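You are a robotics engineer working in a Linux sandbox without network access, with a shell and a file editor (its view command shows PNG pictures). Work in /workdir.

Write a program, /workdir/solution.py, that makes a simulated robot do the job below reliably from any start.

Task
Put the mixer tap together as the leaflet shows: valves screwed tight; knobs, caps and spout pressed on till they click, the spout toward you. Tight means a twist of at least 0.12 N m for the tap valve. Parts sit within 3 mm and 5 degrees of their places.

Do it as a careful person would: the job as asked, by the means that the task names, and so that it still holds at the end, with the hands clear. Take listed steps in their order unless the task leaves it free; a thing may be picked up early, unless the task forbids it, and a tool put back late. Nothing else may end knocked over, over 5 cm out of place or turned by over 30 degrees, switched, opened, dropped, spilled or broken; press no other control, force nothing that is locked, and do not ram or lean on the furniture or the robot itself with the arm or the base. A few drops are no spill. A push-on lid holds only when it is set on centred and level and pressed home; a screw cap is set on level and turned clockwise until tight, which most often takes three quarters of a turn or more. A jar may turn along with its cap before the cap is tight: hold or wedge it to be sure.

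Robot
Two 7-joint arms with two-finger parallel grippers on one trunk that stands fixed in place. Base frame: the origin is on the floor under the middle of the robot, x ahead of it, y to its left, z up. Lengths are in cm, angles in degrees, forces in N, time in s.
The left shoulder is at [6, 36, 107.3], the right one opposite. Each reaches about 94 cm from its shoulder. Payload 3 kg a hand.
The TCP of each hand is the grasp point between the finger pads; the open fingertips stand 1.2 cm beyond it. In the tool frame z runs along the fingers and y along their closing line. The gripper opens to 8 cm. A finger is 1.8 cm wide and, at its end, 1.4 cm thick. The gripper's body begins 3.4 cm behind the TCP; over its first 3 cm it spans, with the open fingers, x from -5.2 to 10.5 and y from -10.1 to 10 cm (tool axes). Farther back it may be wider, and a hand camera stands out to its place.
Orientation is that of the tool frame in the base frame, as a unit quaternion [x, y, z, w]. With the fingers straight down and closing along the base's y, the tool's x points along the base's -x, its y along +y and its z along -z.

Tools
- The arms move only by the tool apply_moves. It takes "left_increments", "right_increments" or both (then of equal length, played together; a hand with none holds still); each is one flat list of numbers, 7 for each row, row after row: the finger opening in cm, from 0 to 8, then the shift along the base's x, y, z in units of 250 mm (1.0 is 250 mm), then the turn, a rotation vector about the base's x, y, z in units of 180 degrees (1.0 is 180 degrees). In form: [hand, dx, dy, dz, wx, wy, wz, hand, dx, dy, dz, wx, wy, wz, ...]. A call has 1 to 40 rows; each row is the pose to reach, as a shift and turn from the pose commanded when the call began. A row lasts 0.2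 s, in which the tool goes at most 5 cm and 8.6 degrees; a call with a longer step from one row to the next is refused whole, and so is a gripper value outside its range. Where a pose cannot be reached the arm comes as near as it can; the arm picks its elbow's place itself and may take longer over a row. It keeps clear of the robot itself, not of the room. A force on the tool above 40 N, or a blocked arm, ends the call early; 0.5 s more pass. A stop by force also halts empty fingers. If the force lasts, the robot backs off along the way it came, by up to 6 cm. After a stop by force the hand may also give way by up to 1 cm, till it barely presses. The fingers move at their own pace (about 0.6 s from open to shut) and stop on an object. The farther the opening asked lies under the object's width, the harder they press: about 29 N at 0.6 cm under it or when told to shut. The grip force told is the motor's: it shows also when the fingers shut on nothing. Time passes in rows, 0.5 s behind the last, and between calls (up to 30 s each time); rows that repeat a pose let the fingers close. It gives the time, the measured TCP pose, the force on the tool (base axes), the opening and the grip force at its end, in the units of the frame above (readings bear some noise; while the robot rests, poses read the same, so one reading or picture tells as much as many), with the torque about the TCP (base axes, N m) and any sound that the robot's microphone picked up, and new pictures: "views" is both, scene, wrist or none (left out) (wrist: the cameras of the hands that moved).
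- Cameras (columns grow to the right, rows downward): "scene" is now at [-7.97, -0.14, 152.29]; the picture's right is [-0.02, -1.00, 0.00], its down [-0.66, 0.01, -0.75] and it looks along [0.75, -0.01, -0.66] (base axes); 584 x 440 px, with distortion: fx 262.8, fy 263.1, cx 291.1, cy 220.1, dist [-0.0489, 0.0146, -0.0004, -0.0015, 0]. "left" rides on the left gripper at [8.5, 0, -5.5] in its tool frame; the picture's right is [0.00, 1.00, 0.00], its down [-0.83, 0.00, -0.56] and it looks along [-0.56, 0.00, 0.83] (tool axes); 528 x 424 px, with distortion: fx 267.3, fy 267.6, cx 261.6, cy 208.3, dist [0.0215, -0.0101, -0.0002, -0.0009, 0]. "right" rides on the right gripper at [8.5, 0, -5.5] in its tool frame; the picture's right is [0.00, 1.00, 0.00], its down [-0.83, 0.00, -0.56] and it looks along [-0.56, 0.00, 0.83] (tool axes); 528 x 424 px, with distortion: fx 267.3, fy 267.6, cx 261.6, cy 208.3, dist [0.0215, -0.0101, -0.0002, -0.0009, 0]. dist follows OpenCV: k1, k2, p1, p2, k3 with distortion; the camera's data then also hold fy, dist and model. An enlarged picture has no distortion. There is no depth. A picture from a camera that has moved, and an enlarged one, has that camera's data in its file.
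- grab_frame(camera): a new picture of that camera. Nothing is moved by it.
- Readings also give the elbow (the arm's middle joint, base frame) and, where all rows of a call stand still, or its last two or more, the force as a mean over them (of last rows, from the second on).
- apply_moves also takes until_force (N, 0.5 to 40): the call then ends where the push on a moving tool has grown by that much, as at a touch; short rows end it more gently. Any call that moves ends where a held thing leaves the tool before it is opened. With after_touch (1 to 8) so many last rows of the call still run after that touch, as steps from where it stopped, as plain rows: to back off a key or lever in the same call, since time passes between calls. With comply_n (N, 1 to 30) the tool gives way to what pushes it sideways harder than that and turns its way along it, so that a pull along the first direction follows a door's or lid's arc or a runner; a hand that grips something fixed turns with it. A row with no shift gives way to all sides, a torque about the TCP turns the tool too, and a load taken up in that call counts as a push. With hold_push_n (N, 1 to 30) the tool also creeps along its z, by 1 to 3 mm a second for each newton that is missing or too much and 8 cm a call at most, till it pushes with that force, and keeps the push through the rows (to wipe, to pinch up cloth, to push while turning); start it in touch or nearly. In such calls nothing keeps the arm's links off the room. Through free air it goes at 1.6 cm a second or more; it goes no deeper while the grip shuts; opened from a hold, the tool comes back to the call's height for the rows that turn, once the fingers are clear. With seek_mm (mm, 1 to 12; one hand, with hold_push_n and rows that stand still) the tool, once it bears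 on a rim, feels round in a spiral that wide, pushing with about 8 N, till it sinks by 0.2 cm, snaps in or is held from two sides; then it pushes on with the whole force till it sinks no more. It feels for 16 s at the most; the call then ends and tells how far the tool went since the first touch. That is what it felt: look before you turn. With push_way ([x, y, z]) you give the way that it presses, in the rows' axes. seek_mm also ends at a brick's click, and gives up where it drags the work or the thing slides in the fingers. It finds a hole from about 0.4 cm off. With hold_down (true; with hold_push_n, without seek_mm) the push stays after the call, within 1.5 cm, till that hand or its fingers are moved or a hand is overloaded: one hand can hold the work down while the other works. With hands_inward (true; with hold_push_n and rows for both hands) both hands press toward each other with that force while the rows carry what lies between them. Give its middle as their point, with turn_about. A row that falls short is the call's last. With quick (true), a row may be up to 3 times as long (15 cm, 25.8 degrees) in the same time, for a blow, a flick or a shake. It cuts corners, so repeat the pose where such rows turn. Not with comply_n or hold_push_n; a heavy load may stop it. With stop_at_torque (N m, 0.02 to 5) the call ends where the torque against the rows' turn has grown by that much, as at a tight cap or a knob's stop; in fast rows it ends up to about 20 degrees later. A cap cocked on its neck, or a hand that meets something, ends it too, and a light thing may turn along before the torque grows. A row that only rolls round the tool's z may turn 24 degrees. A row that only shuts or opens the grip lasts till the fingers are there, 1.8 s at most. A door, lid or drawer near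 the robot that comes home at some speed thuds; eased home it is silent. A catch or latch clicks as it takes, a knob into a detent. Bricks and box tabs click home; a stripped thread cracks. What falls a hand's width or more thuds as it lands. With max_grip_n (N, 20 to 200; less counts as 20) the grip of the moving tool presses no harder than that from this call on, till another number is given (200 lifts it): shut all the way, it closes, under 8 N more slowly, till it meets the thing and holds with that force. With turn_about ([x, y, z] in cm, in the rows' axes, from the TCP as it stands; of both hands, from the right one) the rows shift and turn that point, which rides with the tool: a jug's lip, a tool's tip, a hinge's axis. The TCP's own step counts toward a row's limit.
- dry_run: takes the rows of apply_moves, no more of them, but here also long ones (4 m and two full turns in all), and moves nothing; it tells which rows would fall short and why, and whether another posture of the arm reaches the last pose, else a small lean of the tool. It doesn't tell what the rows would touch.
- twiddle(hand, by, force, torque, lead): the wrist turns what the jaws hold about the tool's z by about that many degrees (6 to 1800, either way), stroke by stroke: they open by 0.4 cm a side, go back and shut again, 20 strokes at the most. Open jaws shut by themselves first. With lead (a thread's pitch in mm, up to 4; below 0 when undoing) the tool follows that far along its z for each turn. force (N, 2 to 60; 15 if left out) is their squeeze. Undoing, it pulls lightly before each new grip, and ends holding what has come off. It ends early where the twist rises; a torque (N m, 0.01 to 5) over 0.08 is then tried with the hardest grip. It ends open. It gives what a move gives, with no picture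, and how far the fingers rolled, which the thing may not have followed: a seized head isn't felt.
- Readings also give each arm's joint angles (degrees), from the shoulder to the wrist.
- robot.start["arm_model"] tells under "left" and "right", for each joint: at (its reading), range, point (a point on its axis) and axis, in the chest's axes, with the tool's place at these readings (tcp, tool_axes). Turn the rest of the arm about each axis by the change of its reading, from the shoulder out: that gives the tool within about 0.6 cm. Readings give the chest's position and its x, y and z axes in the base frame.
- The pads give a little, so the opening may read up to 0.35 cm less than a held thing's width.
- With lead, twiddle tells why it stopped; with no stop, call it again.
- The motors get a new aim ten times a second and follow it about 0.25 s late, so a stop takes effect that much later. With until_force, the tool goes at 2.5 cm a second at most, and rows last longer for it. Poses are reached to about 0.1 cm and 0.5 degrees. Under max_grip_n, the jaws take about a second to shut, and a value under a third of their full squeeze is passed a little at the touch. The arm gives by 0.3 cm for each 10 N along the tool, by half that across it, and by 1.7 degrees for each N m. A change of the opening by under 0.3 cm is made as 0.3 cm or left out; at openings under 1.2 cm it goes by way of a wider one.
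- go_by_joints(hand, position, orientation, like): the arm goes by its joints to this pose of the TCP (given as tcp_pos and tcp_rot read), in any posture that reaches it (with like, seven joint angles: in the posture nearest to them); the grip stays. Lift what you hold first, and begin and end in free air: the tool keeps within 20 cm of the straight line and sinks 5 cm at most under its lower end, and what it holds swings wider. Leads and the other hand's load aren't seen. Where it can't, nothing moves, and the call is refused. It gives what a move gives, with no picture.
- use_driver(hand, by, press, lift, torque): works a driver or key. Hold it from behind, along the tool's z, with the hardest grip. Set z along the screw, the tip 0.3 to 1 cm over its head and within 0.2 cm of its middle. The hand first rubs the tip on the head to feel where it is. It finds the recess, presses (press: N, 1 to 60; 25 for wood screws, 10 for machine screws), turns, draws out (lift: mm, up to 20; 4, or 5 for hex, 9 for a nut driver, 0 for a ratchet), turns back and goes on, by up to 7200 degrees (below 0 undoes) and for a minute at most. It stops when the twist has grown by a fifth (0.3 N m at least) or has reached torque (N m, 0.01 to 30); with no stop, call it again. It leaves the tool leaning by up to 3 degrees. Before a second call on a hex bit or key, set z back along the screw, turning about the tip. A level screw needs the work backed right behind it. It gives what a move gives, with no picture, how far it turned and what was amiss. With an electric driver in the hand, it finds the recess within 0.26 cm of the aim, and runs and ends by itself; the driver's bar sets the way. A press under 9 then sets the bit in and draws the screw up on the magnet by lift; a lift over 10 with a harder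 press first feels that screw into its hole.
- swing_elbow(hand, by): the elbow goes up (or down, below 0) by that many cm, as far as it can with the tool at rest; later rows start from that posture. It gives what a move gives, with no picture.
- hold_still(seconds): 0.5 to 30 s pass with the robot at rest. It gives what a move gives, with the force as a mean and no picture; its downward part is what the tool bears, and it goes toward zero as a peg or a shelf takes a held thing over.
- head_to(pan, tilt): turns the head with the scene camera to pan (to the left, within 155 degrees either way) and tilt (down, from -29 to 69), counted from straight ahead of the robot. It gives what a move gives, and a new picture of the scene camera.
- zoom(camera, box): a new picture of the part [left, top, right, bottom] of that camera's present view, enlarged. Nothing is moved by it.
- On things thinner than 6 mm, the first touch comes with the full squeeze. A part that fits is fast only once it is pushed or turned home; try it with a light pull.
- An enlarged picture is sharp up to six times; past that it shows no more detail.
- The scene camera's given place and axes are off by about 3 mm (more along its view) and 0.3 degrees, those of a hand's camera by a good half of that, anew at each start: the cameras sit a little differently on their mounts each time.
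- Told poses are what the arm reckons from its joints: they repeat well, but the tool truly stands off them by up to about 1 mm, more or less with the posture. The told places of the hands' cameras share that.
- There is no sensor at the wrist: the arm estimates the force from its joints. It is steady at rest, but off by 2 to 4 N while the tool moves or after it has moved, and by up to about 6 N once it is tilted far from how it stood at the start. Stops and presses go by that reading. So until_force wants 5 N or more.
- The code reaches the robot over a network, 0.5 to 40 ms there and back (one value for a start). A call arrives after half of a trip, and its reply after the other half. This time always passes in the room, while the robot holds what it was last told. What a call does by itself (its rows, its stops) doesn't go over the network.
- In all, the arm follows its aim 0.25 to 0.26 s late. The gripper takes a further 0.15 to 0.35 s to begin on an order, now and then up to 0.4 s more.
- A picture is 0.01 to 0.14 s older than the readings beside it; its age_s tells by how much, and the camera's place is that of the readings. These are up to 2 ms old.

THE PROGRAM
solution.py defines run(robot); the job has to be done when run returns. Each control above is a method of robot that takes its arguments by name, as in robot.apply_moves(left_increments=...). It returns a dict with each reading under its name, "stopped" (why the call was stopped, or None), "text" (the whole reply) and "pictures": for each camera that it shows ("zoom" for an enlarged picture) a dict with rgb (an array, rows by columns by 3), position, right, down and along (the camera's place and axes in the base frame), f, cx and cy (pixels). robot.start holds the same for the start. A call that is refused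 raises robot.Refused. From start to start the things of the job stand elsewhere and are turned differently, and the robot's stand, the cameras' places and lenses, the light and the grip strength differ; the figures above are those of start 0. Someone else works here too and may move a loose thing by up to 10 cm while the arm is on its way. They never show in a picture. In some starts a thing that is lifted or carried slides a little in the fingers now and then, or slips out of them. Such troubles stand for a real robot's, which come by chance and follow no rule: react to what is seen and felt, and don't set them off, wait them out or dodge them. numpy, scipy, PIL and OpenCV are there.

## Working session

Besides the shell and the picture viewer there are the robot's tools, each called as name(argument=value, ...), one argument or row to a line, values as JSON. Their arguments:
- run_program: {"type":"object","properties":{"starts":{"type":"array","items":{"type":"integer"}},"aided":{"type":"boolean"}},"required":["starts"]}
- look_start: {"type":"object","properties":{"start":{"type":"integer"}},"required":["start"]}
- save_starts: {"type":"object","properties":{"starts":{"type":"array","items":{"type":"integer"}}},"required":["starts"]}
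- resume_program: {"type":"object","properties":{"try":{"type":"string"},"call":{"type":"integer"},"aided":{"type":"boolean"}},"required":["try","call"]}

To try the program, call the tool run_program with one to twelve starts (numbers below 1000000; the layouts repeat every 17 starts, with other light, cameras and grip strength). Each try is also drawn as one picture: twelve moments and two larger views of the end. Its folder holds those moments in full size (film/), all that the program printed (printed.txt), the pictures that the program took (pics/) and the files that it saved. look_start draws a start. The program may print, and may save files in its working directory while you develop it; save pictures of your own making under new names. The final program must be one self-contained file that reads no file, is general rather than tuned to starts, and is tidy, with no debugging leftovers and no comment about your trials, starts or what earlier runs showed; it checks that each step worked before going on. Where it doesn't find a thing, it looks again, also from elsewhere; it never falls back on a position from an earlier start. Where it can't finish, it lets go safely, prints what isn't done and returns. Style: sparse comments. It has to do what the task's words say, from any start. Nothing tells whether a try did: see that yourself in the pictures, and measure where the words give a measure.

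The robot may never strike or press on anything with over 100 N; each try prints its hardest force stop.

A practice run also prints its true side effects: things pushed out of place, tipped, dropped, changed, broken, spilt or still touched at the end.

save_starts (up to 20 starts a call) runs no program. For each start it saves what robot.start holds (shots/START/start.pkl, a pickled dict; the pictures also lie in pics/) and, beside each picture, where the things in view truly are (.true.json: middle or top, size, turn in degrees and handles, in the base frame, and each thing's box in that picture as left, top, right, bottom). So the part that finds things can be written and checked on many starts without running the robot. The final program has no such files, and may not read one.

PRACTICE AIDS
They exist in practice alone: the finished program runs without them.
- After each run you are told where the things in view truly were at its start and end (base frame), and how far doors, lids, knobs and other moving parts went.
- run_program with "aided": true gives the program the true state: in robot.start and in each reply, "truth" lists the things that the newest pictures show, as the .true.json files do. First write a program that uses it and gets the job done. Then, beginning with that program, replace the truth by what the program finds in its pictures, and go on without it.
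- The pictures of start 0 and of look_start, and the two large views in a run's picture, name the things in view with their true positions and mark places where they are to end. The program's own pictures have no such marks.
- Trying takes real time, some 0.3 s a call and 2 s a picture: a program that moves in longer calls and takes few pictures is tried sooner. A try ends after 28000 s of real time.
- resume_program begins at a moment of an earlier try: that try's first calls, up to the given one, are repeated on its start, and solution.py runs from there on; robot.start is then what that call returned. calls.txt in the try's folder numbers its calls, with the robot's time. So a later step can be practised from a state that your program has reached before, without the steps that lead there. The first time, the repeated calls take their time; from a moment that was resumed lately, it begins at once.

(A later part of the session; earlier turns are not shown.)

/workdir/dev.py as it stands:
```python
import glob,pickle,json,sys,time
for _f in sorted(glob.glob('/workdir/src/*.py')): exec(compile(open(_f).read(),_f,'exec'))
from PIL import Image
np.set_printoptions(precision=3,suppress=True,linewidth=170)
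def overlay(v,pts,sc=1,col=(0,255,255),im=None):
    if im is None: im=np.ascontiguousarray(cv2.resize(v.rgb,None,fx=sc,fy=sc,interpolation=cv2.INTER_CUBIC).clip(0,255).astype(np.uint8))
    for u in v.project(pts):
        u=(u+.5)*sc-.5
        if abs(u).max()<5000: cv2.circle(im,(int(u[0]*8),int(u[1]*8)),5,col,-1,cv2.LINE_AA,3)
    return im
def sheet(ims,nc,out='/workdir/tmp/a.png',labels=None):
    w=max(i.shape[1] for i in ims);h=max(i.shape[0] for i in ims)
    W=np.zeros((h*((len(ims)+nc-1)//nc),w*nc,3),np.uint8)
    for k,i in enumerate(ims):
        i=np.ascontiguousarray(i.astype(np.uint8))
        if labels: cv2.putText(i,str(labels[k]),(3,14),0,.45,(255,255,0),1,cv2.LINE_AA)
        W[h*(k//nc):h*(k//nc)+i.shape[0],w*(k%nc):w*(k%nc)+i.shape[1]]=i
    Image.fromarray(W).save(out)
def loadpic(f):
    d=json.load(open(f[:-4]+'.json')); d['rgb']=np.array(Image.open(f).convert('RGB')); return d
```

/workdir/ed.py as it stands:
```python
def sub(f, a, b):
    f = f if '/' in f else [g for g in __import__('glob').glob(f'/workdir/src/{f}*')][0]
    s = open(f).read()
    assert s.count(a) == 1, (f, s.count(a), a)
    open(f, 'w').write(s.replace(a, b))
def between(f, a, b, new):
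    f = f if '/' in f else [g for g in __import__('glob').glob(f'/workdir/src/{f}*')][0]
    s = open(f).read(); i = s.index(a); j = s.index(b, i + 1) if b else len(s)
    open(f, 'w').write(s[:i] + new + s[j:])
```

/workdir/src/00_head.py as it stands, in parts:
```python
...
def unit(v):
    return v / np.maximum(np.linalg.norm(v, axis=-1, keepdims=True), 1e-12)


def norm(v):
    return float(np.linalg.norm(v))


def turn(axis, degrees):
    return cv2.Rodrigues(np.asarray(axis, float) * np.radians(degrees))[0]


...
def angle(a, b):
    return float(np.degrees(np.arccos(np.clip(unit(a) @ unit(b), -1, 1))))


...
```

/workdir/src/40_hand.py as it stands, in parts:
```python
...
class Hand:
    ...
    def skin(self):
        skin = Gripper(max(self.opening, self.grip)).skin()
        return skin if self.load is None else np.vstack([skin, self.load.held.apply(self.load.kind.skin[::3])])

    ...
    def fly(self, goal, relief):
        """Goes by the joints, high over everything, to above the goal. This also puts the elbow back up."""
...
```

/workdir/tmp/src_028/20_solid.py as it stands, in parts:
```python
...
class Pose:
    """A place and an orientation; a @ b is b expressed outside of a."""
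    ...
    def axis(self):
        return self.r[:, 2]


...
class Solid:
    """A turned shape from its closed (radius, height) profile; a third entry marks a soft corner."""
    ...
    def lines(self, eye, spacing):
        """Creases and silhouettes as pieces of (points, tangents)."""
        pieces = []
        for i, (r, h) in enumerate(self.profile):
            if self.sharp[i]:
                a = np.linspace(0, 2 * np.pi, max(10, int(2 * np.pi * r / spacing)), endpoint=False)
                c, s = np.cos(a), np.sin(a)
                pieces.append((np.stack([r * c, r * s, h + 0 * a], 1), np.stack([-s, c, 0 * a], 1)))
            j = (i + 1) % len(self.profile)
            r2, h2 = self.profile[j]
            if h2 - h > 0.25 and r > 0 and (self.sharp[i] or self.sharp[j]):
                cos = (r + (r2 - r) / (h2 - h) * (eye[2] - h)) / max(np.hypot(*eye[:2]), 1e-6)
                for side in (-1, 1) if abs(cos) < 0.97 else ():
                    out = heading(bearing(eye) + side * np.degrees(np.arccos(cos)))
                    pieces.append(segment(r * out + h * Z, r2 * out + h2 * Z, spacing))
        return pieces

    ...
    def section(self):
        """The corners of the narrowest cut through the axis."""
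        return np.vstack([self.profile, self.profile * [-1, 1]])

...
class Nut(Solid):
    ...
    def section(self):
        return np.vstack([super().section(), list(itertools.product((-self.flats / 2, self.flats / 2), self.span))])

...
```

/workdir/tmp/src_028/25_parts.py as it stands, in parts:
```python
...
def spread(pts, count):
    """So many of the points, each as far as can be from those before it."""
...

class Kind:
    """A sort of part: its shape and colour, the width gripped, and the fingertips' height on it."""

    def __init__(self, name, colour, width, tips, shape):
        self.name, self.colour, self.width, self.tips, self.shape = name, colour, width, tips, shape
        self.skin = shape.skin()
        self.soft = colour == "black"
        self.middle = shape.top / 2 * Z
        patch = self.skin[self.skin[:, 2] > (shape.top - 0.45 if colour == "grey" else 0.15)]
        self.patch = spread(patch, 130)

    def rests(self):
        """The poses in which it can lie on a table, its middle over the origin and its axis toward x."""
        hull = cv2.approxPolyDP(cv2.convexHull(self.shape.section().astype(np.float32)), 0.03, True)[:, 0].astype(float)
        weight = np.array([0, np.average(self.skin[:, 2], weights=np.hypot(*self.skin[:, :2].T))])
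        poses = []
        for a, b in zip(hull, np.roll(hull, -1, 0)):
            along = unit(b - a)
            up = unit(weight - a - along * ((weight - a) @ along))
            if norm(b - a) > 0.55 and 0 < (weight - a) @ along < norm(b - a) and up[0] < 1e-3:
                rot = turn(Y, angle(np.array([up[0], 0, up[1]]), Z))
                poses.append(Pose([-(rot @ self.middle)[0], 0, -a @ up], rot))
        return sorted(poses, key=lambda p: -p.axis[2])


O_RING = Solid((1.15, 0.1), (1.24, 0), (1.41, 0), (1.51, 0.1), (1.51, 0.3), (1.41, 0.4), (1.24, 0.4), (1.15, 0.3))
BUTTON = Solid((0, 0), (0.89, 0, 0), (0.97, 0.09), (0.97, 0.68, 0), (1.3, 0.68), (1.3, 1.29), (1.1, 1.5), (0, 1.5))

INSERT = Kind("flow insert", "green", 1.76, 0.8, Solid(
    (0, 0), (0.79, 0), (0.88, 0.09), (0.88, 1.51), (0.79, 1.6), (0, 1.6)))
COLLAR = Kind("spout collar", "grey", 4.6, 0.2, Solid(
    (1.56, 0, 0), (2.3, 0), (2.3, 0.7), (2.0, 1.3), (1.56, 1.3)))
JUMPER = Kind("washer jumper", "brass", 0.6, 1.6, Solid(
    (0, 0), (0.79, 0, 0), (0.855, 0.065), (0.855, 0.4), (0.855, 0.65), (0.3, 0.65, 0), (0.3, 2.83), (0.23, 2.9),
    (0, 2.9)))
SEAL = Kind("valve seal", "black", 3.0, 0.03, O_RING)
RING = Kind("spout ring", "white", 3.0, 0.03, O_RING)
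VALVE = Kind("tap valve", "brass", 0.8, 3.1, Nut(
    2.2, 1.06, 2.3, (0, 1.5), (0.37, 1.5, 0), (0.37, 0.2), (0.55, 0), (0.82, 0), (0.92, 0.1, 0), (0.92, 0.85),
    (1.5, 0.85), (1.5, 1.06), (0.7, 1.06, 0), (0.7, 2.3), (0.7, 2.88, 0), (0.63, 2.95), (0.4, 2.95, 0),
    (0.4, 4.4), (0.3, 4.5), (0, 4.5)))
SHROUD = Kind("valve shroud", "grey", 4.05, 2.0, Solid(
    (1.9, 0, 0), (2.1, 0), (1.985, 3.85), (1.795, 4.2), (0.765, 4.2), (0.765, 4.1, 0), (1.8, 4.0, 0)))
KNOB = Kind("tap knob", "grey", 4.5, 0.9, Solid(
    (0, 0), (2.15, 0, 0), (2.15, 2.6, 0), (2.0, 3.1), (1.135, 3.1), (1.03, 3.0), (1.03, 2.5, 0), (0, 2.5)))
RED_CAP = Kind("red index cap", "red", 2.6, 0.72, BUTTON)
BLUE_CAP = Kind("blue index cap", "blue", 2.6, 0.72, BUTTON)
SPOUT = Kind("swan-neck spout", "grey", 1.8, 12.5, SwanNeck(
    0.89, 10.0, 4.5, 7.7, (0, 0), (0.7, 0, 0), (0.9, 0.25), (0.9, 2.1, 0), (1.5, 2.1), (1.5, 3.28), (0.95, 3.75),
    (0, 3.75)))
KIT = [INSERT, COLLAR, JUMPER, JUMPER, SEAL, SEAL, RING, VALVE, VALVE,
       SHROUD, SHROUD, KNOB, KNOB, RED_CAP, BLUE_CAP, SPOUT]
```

```bash
cd /workdir && cat > tmp/d1.py <<'EOF'
import sys; sys.path.insert(0,'/workdir')
from dev import *
ims=[];lab=[]
for r in (0,1,3,8):
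    for name,t,views,tab in pickle.load(open(f'runs/030_start{r}/drops.pkl','rb')):
        print(r,name,np.round(t['centre'],2),t.get('tilt'),len(views))
        if views and t.get('tilt',0)>5:
            ims.append(cv2.resize(views[0]['rgb'],(330,265),interpolation=cv2.INTER_AREA)); lab.append(f"{r} {name} {t.get('tilt')}")
print(t)
sheet(ims,5,labels=lab)
EOF
python tmp/d1.py; grep -h -E "TROUBLE|travel" runs/030_*/notes.txt | cut -c1-200; grep -h -A1 " fly " runs/030_start3/notes.txt | head -12 | cut -c1-200;  grep -h " fly " runs/030_*/notes.txt | awk '{print $4,$5}' | sort | uniq -c
```

```text
0 flow insert [59.4  9.5 74.8] 180 2
0 spout collar [57.7 38.  74.6] 0 2
0 washer jumper [ 65.4 -26.7  74.6] 105 2
0 valve shroud [67.1 34.9 76.1] 91 2
0 valve shroud [67.1 34.9 76.1] 91 2
0 tap knob [64.7 22.  75.6] 180 2
0 tap knob [63.9  7.7 76.2] 90 2
0 red index cap [61.  -2.3 74.7] 180 2
0 blue index cap [ 60.9 -13.9  74.8] 0 2
0 swan-neck spout [63.5  8.  75.2] 93 2
1 flow insert [51.5  8.  74.8] 0 2
1 spout collar [87.5  1.6  0.6] 180 0
1 washer jumper [37.6 15.1 74.6] 105 2
1 valve shroud [46.2 26.8 76.1] 91 2
1 valve shroud [46.2 26.8 76.1] 91 2
1 tap knob [37.8 18.4 76.2] 90 2
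1 tap knob [37.8 18.4 76.2] 90 2
1 red index cap [44.1 12.  74.8] 0 2
1 swan-neck spout [54.5 -3.   1.2] 93 0
3 flow insert [42.9  8.3 74.9] 90 2
3 spout collar [55.6  2.5 74.6] 0 2
3 washer jumper [39.9 -6.4 74.6] 105 2
3 valve shroud [35.   8.2 76.1] 0 2
3 valve shroud [50.1 11.6 76.1] 0 2
3 tap knob [38.2 -1.5 75.5] 0 2
3 tap knob [80.   2.6 75.5] 0 2
3 red index cap [68.  11.2 74.8] 0 2
3 blue index cap [47.8  1.3 74.7] 180 2
3 swan-neck spout [65.8 -1.  78.6] 123 2
8 flow insert [65.9 20.  74.8] 0 2
8 spout collar [55.1 -6.3 74.6] 0 2
8 washer jumper [56.   4.  74.6] 106 2
8 valve shroud [64.2  7.7 76.1] 91 2
8 valve shroud [77.5 21.3 76.1] 91 2
8 tap knob [64.   1.2 75.5] 0 2
8 tap knob [64.   1.3 75.5] 0 2
8 red index cap [ 60.4 -16.7  74.7] 180 2
8 blue index cap [ 62.7 -30.1  76.1] 0 2
8 swan-neck spout [55.4 -1.9 70.4] 85 2
{'name': 'swan-neck spout', 'centre': [55.4, -1.9, 70.4], 'size': [3.0, 11.6, 15.5], 'yaw': 85.0, 'tilt': 85, 'foot_top_z': [63.9, 76.9]}
123 TROUBLE the blue index cap is no longer where it was
3 fly left True 3.0 [ 18.  -2.   4. 116.   0.  65.  22.] [-34. -30.   0. 142.  -0.  67.   1.]
4 flown [-34. -30.  -1. 142.  -0.  67.   1.]
5 fly left True 3.0 [-34. -30.  -0. 142.  -0.  68.   1.] [36. 17. -0. 95. -1. 57.  7.]
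6 flown [36. 17.  1. 95. -2. 57.  7.]
7 fly left True 3.0 [  18.   48.   25.   49.   -8.   91. -114.] [-34. -30.   0. 142.  -0.  67.   1.]
8 flown [-33. -30.  -1. 143.  -0.  67.   1.]
9 fly right True 3.0 [-20. -31. -13. 142.  -7.  68.   6.] [ 26.   5.   0. 111.   1.  53.  -4.]
10 flown [ 20.   5.   6. 110.   0.  54.  -4.]
--
29 fly right True 3.0 [   6.   31.   21.   72.   -2.   85. -124.] [-35. -30.  -0. 142.   0.  67.   0.]
30 flown [-35. -30.   0. 142.   0.  68.   0.]
31 fly left True 3.0 [-33. -30.  -1. 142.  -1.  68.   1.] [ 46.  -1.   0. 116.  -0.  66.   1.]
    120 True 3.0
```

View /workdir/tmp/a.png

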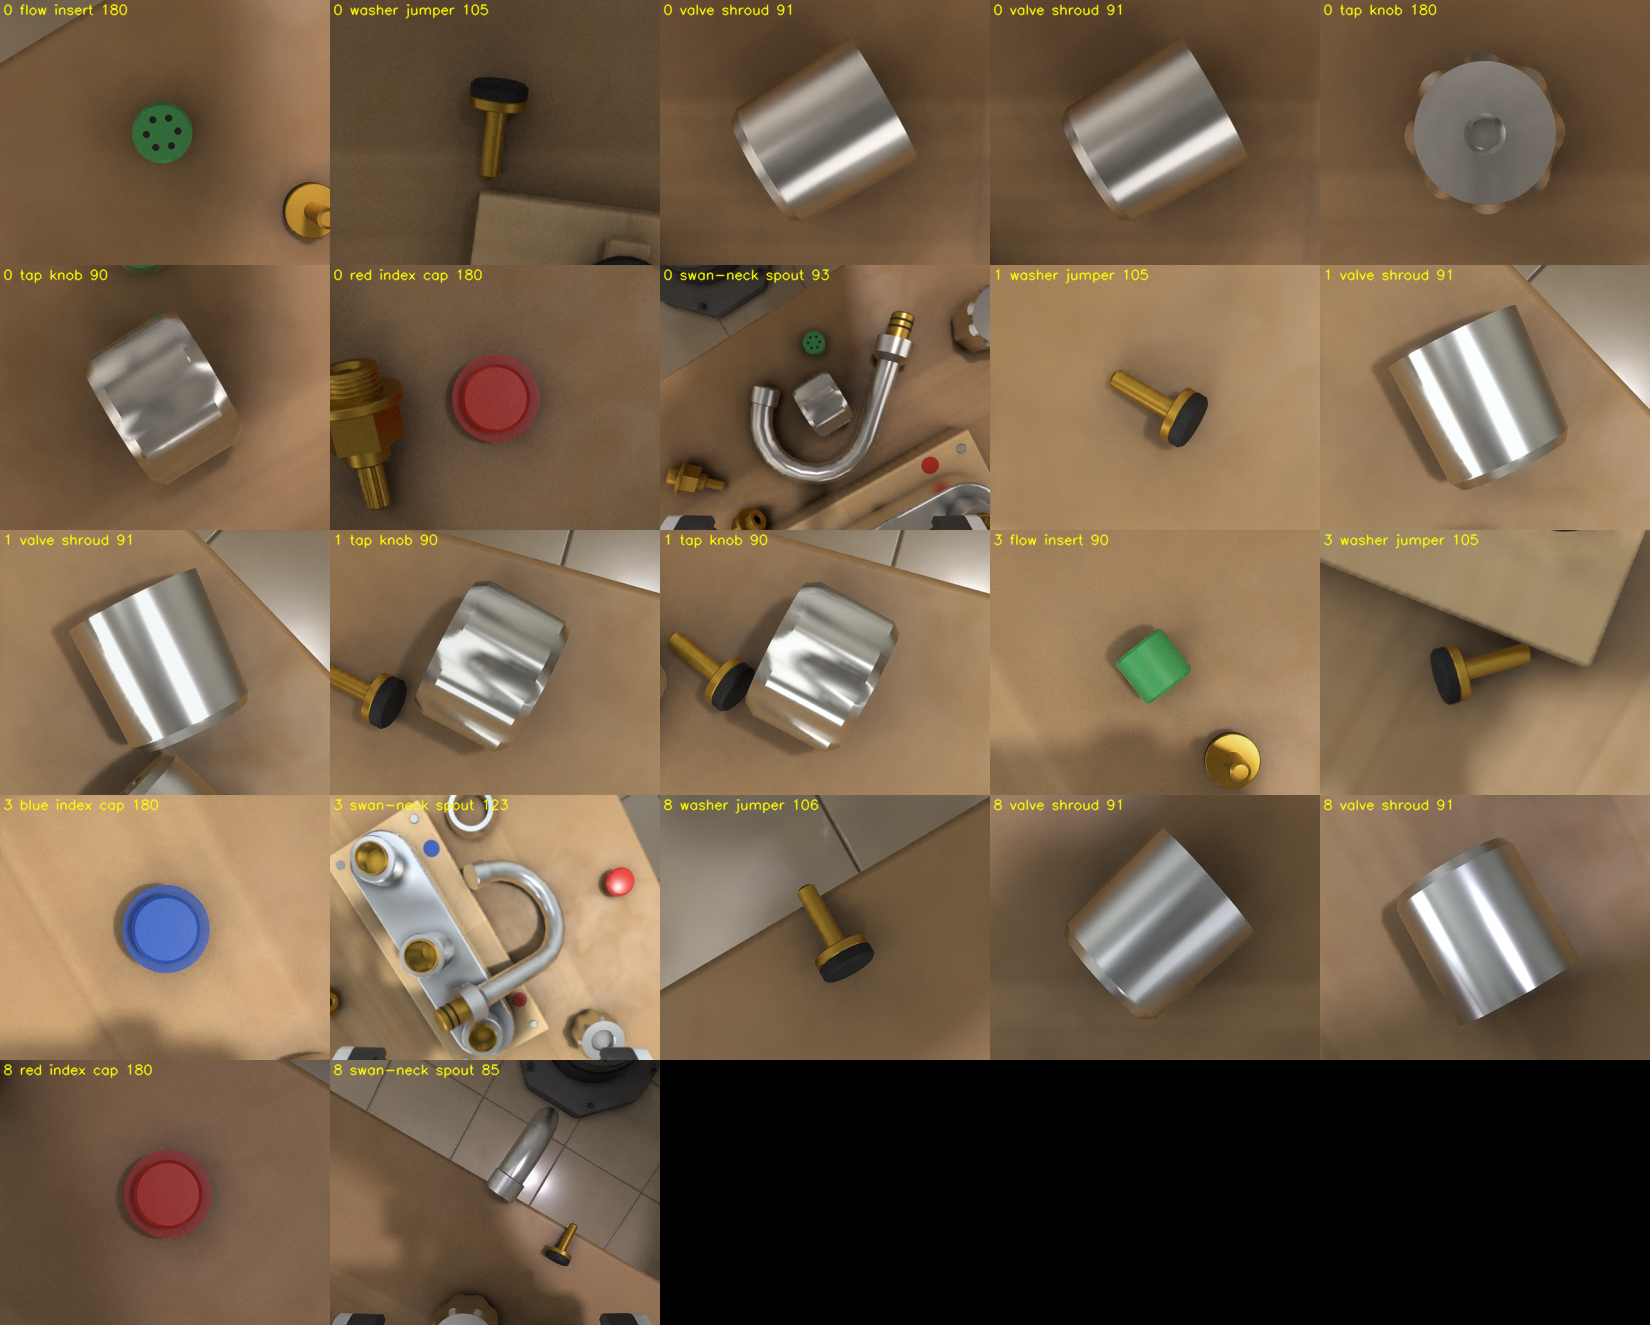

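```bash
cd /workdir
grep -h -A3 "sight tap knob" runs/028*/notes.txt | grep " grip " | awk '{print $3}' | tr '\n' ' '; grep -h " green " runs/028*/notes.txt | cut -c1-80; cat t16.py; cat > tmp/d2.py <<'EOF'
import sys; sys.path.insert(0,'/workdir')
from dev import *
ims=[];lab=[]
for r in (0,1):
    for name,t,views,tab in pickle.load(open(f'runs/030_start{r}/drops.pkl','rb')):
        if views and name=='tap knob' and t['tilt']>5 and len(ims)<5:
            ims+= [v['rgb'] for v in views][(r==0 and t['tilt']>100):]
ims.append(np.array(Image.open(glob.glob('runs/028_start17/*green*')[0])))
sheet(ims,3)
EOF
python tmp/d2.py
```

```text
4.38 4.43 4.43 4.39 4.33 4.37 4.27 40 green 1.0 False TRUE d[ 0.01 -0.05 -0.19] tilt 0
47 green 1.0 False TRUE d[ 0.03  0.   -0.05] tilt 0
33 green 1.0 False TRUE d[-0.08 -0.03 -0.05] tilt 0
40 green 1.0 False TRUE d[0.04 0.15 0.03] tilt 0
50 green 1.0 False TRUE d[-0.06 -0.05 -0.06] tilt 0
30 green 1.0 False TRUE d[-0.05  0.08 -0.01] tilt 0
from t12 import *
import os
def setup(n):
    d=pickle.load(open(f'sv/{n}.pkl','rb')); T=true_things(d['truth']); v=panorama(d['scene'])
    f=f'tmp/tap{n}.pkl'
    if os.path.exists(f): p,r,sh=pickle.load(open(f,'rb')); tap=Pose(p,r)
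    else:
        tap=find_tap(v); tap=Pose(v.on_level(v.project(tap.p+6*Z),80)-6*Z,tap.r); _,seen=refine([v],TAP,tap,[3,3,0,0,0,3],reaches=(4,3,2))
        H=[View(d[h][0]) for h in ('left','right')]
        _,tap=search(H,TAP,[seen],grid(1.5,1.5,0,step=.1),.1); s,tap=refine(H,TAP,tap,[3,3,0,0,0,3],reaches=(3,2)); sh=tap.p-seen.p
        pickle.dump((tap.p,tap.r,sh),open(f,'wb'))
    v.pos=v.pos+sh; v.screens=[(tap,TAP)]
    return d,T,v,tap
if __name__=='__main__':
  for n in [int(a) for a in sys.argv[1:]] or range(17):
    d,T,v,tap=setup(n); t0=time.time(); spots=tap.apply(grid(22,44,0,step=.39)); out=[]; FF={k:find_parts(v,k,spots) for k in dict.fromkeys(KIT)}; ALL=sum(FF.values(),[])
    for k in dict.fromkeys(KIT):
        F=FF[k]; tr=[P for kk,P in T if kk is k]; s=k.name.split()[-1][:4]+':'
        hit=set()
        for sc,P in F:
            e=[norm(P.p-Q.p) for Q in tr]; i=int(np.argmin(e))
            if e[i]<1: s+=f' {sc:.2f}'+(f'(e{e[i]:.1f})' if e[i]>.45 else '')+(f'(a{angle(P.r[:,0],tr[i].r[:,0]):.0f})' if k is SPOUT else ''); hit.add(i)
            elif sc>.3 and not any(sc<s2 and norm((P.p-P2.p)[:2])<4 for s2,P2 in ALL):
                near=[kk.name.split()[-1][:3] for kk,Q in T if norm((Q.p-P.p)[:2])<3.5]; s+=f' F{sc:.2f}{near[0] if near else tap.local(P.p)[:2].round().astype(int)}'
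        s+=' MISS'*(len(tr)-len(hit)); out.append(s)
    print(n,'|'.join(out),round(time.time()-t0),flush=True)
```

View /workdir/tmp/a.png

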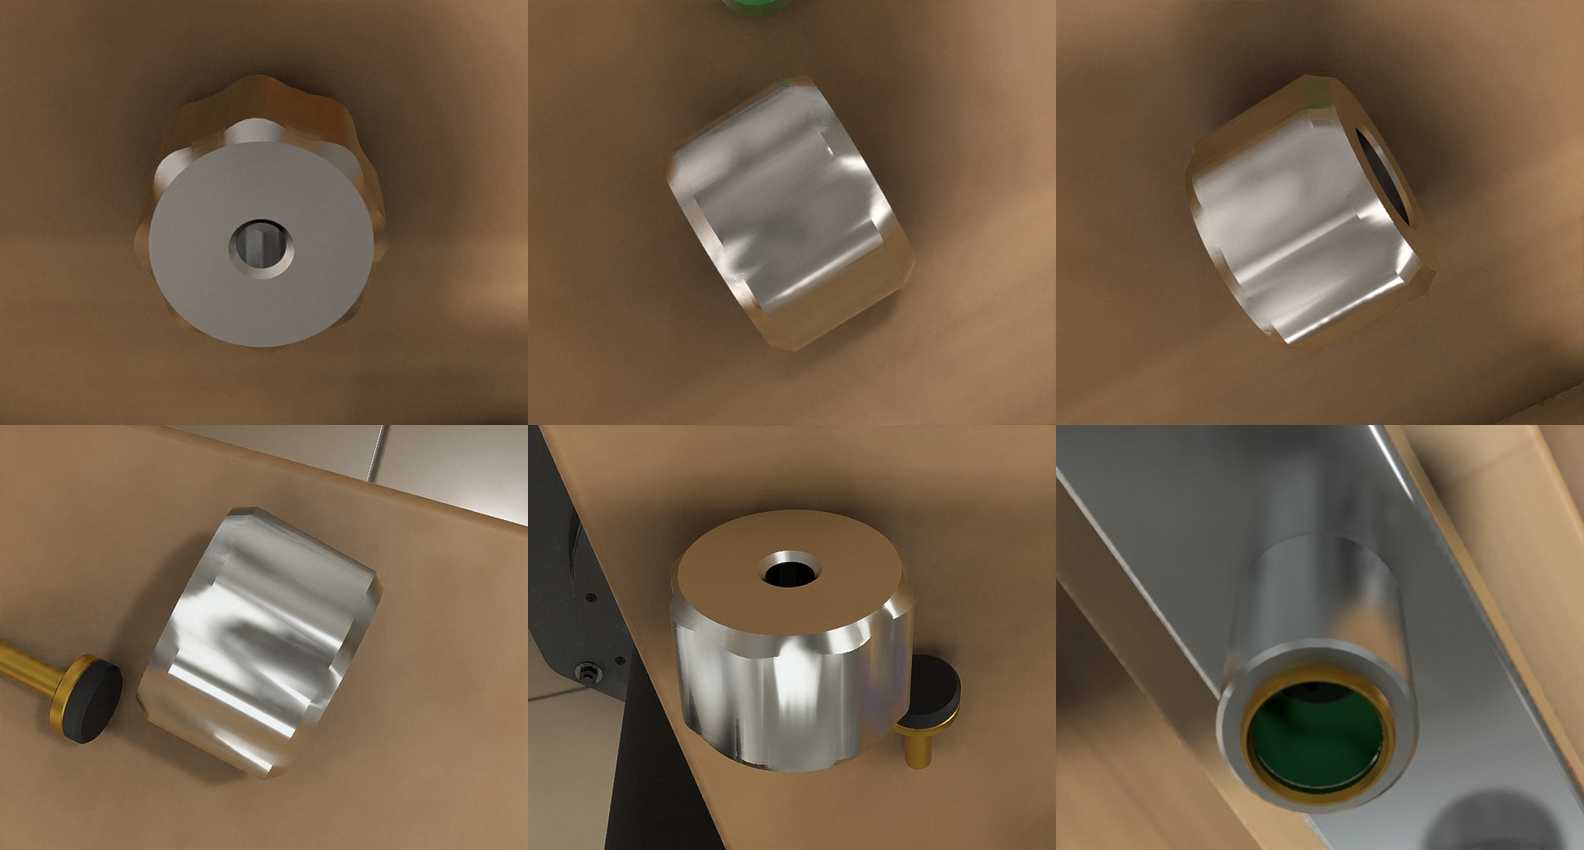

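```bash
cd /workdir && cat > tmp/e2.py <<'EOF'
import sys; sys.path.insert(0,'/workdir')
from ed import *
# ---- shapes
sub('20','''            if h2 - h > 0.25 and r > 0 and (self.sharp[i] or self.sharp[j]):''',
'''            if h2 - h > 0.25 and r > 0 and (self.sharp[i] or self.sharp[j] or abs(unit(eye)[2]) < 0.5):''')
between('25','class Kind:','O_RING = Solid','''class Kind:
    """A sort of part. tips: the fingertips' height on it in a grip from above; holds: the pads' from the side."""

    def __init__(self, name, colour, tips, holds, shape):
        self.name, self.colour, self.tips, self.holds, self.shape = name, colour, tips, holds, shape
        self.skin = shape.skin()
        self.soft = colour == "black"
        self.middle = np.array([4.3, 0, 7.8]) if isinstance(shape, SwanNeck) else shape.top / 2 * Z
        self.size = np.linalg.norm(self.skin - self.middle, axis=1).max()
        self.patch = spread(self.skin[self.skin[:, 2] > (shape.top - 0.45 if colour == "grey" else 0.15)], 130)

    def laid(self, rot):
        """The pose in this orientation with the middle over the origin and the lowest point on the table."""
        return Pose([*-(rot @ self.middle)[:2], -(self.skin @ rot[2]).min()], rot)

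    @functools.cached_property
    def rests(self):
        """The poses in which it can lie on a table, the most upright first."""
        if self is SPOUT:
            return [self.laid(turn(Y, 93) @ turn(Z, a)) for a in (90, -90)]
        hull = cv2.approxPolyDP(cv2.convexHull(self.shape.section().astype(np.float32)), 0.03, True)[:, 0].astype(float)
        weight = np.array([0, np.average(self.skin[:, 2], weights=np.hypot(*self.skin[:, :2].T))])
        poses = []
        for a, b in zip(hull, np.roll(hull, -1, 0)):
            along = unit(b - a)
            up = unit(weight - a - along * ((weight - a) @ along))
            if norm(b - a) > 0.55 and 0 < (weight - a) @ along < norm(b - a) and up[0] < 1e-3:
                rot = turn(Y, angle(np.array([up[0], 0, up[1]]), Z))
                poses.append(Pose([-(rot @ self.middle)[0], 0, -a @ up], rot))
        two_ended = self is INSERT or self.shape is O_RING
        return sorted((p for p in poses if not two_ended or p.axis[2] > -0.5), key=lambda p: -p.axis[2])

    def rest_near(self, tilt):
        return min(self.rests, key=lambda rest: abs(angle(rest.axis, Z) - tilt))

    @property
    def usual_rest(self):
        return self.rest_near(108 if self is VALVE else 0)


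''')
sub('25','"green", 1.76, 0.8,','"green", 0.8, (1.5, 1.8),')
sub('25','"grey", 4.6, 0.2,','"grey", 0.2, (0.2,),')
sub('25','"brass", 0.6, 1.6,','"brass", 1.6, (0.1,),')
sub('25','"black", 3.0, 0.03,','"black", 0.03, (),')
sub('25','"white", 3.0, 0.03,','"white", 0.03, (),')
sub('25','"brass", 0.8, 3.1,','"brass", 3.1, (2.08,),')
sub('25','"grey", 4.05, 2.0,','"grey", 2.0, (0.7, 1.4),')
sub('25','''"grey", 4.5, 0.9, Solid(
    (0, 0), (2.15, 0, 0), (2.15, 2.6, 0), (2.0, 3.1), (1.135, 3.1), (1.03, 3.0), (1.03, 2.5, 0), (0, 2.5)))''',
'''"grey", 0.9, (0.4, 1.0), Solid(
    (0, 1.2), (0.43, 1.2, 0), (0.43, 0.15), (0.58, 0), (2.0, 0), (2.22, 0.35, 0), (2.22, 2.65, 0), (2.0, 3.1),
    (1.135, 3.1), (1.03, 3.0), (1.03, 2.5, 0), (0, 2.5)))''')
sub('25','"red", 2.6, 0.72,','"red", 0.72, (0.6,),')
sub('25','"blue", 2.6, 0.72,','"blue", 0.72, (0.6,),')
sub('25','"grey", 1.8, 12.5,','"grey", 12.5, (5.5, 7.5),')
EOF
python tmp/e2.py; python - <<'EOF'
from dev import *
for k in dict.fromkeys(KIT): print(k.name, round(k.size,2), [(round(angle(r.axis,Z)),r.p.round(2).tolist()) for r in k.rests])
EOF
grep -n "usual_rest\|\.rests()\|kind.width\|\.width" src/*.py | cut -c1-150
```

```text
flow insert 1.13 [(0, [-0.0, 0.0, 0.0]), (90, [-0.8, 0.0, 0.88])]
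spout collar 2.39 [(0, [-0.0, 0.0, 0.0]), (90, [-0.65, 0.0, 2.3]), (180, [-0.0, 0.0, 1.3])]
washer jumper 1.65 [(0, [-0.0, 0.0, 0.0]), (104, [-1.41, 0.0, 0.99])]
valve seal 1.51 [(0, [-0.0, 0.0, 0.0])]
spout ring 1.51 [(0, [-0.0, 0.0, 0.0])]
tap valve 2.39 [(0, [-0.0, 0.0, 0.0]), (51, [-1.76, 0.0, 0.64]), (108, [-2.14, 0.0, 1.76]), (180, [-0.0, 0.0, 4.5])]
valve shroud 2.97 [(0, [-0.0, 0.0, 0.0]), (92, [-2.1, 0.0, 2.1]), (180, [-0.0, 0.0, 4.2])]
tap knob 2.53 [(0, [-0.0, 0.0, 0.0]), (90, [-1.55, 0.0, 2.22]), (180, [-0.0, 0.0, 3.1])]
red index cap 1.41 [(0, [-0.0, 0.0, 0.0]), (59, [-0.64, 0.0, 0.76]), (90, [-0.75, 0.0, 1.3]), (180, [-0.0, 0.0, 1.5])]
blue index cap 1.41 [(0, [-0.0, 0.0, 0.0]), (59, [-0.64, 0.0, 0.76]), (90, [-0.75, 0.0, 1.3]), (180, [-0.0, 0.0, 1.5])]
swan-neck spout 9.26 [(93, [-7.79, -4.3, 1.74]), (93, [-7.79, 4.3, 1.74])]
src/25_parts.py:76:    def usual_rest(self):
src/27_find.py:90:def usual_rest(kind):
src/27_find.py:92:    return next(r for r in kind.rests() if kind is not VALVE or 95 < angle(r.axis, Z) < 120)
src/27_find.py:106:    rests = kind.rests()
src/27_find.py:110:        rests = [usual_rest(kind)]
src/50_grips.py:14:        self.width = 2 * np.abs(pts[between, 1]).max(initial=0)
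src/50_grips.py:15:        self.wide = self.width + 1.3
src/60_bench.py:92:        pts = grip.pose.apply(Gripper(1.3 if step.kind.soft else grip.width).skin())
src/70_plan.py:126:            rest = usual_rest(self.kind)
src/80_job.py:88:        hand.shut(grip.width)
src/80_job.py:89:        note("grip", hand.opening, grip.width, hand.reading("grip_force"))
src/80_job.py:90:        least, most = (0.9, 3.1) if kind.soft else (1.6, 5) if grip.rough else (grip.width - 0.55, grip.width + 0.5)
src/80_job.py:201:        taker.shut(grip.width)
src/80_job.py:203:        if abs(taker.opening - grip.width + 0.1) > 0.35:
```

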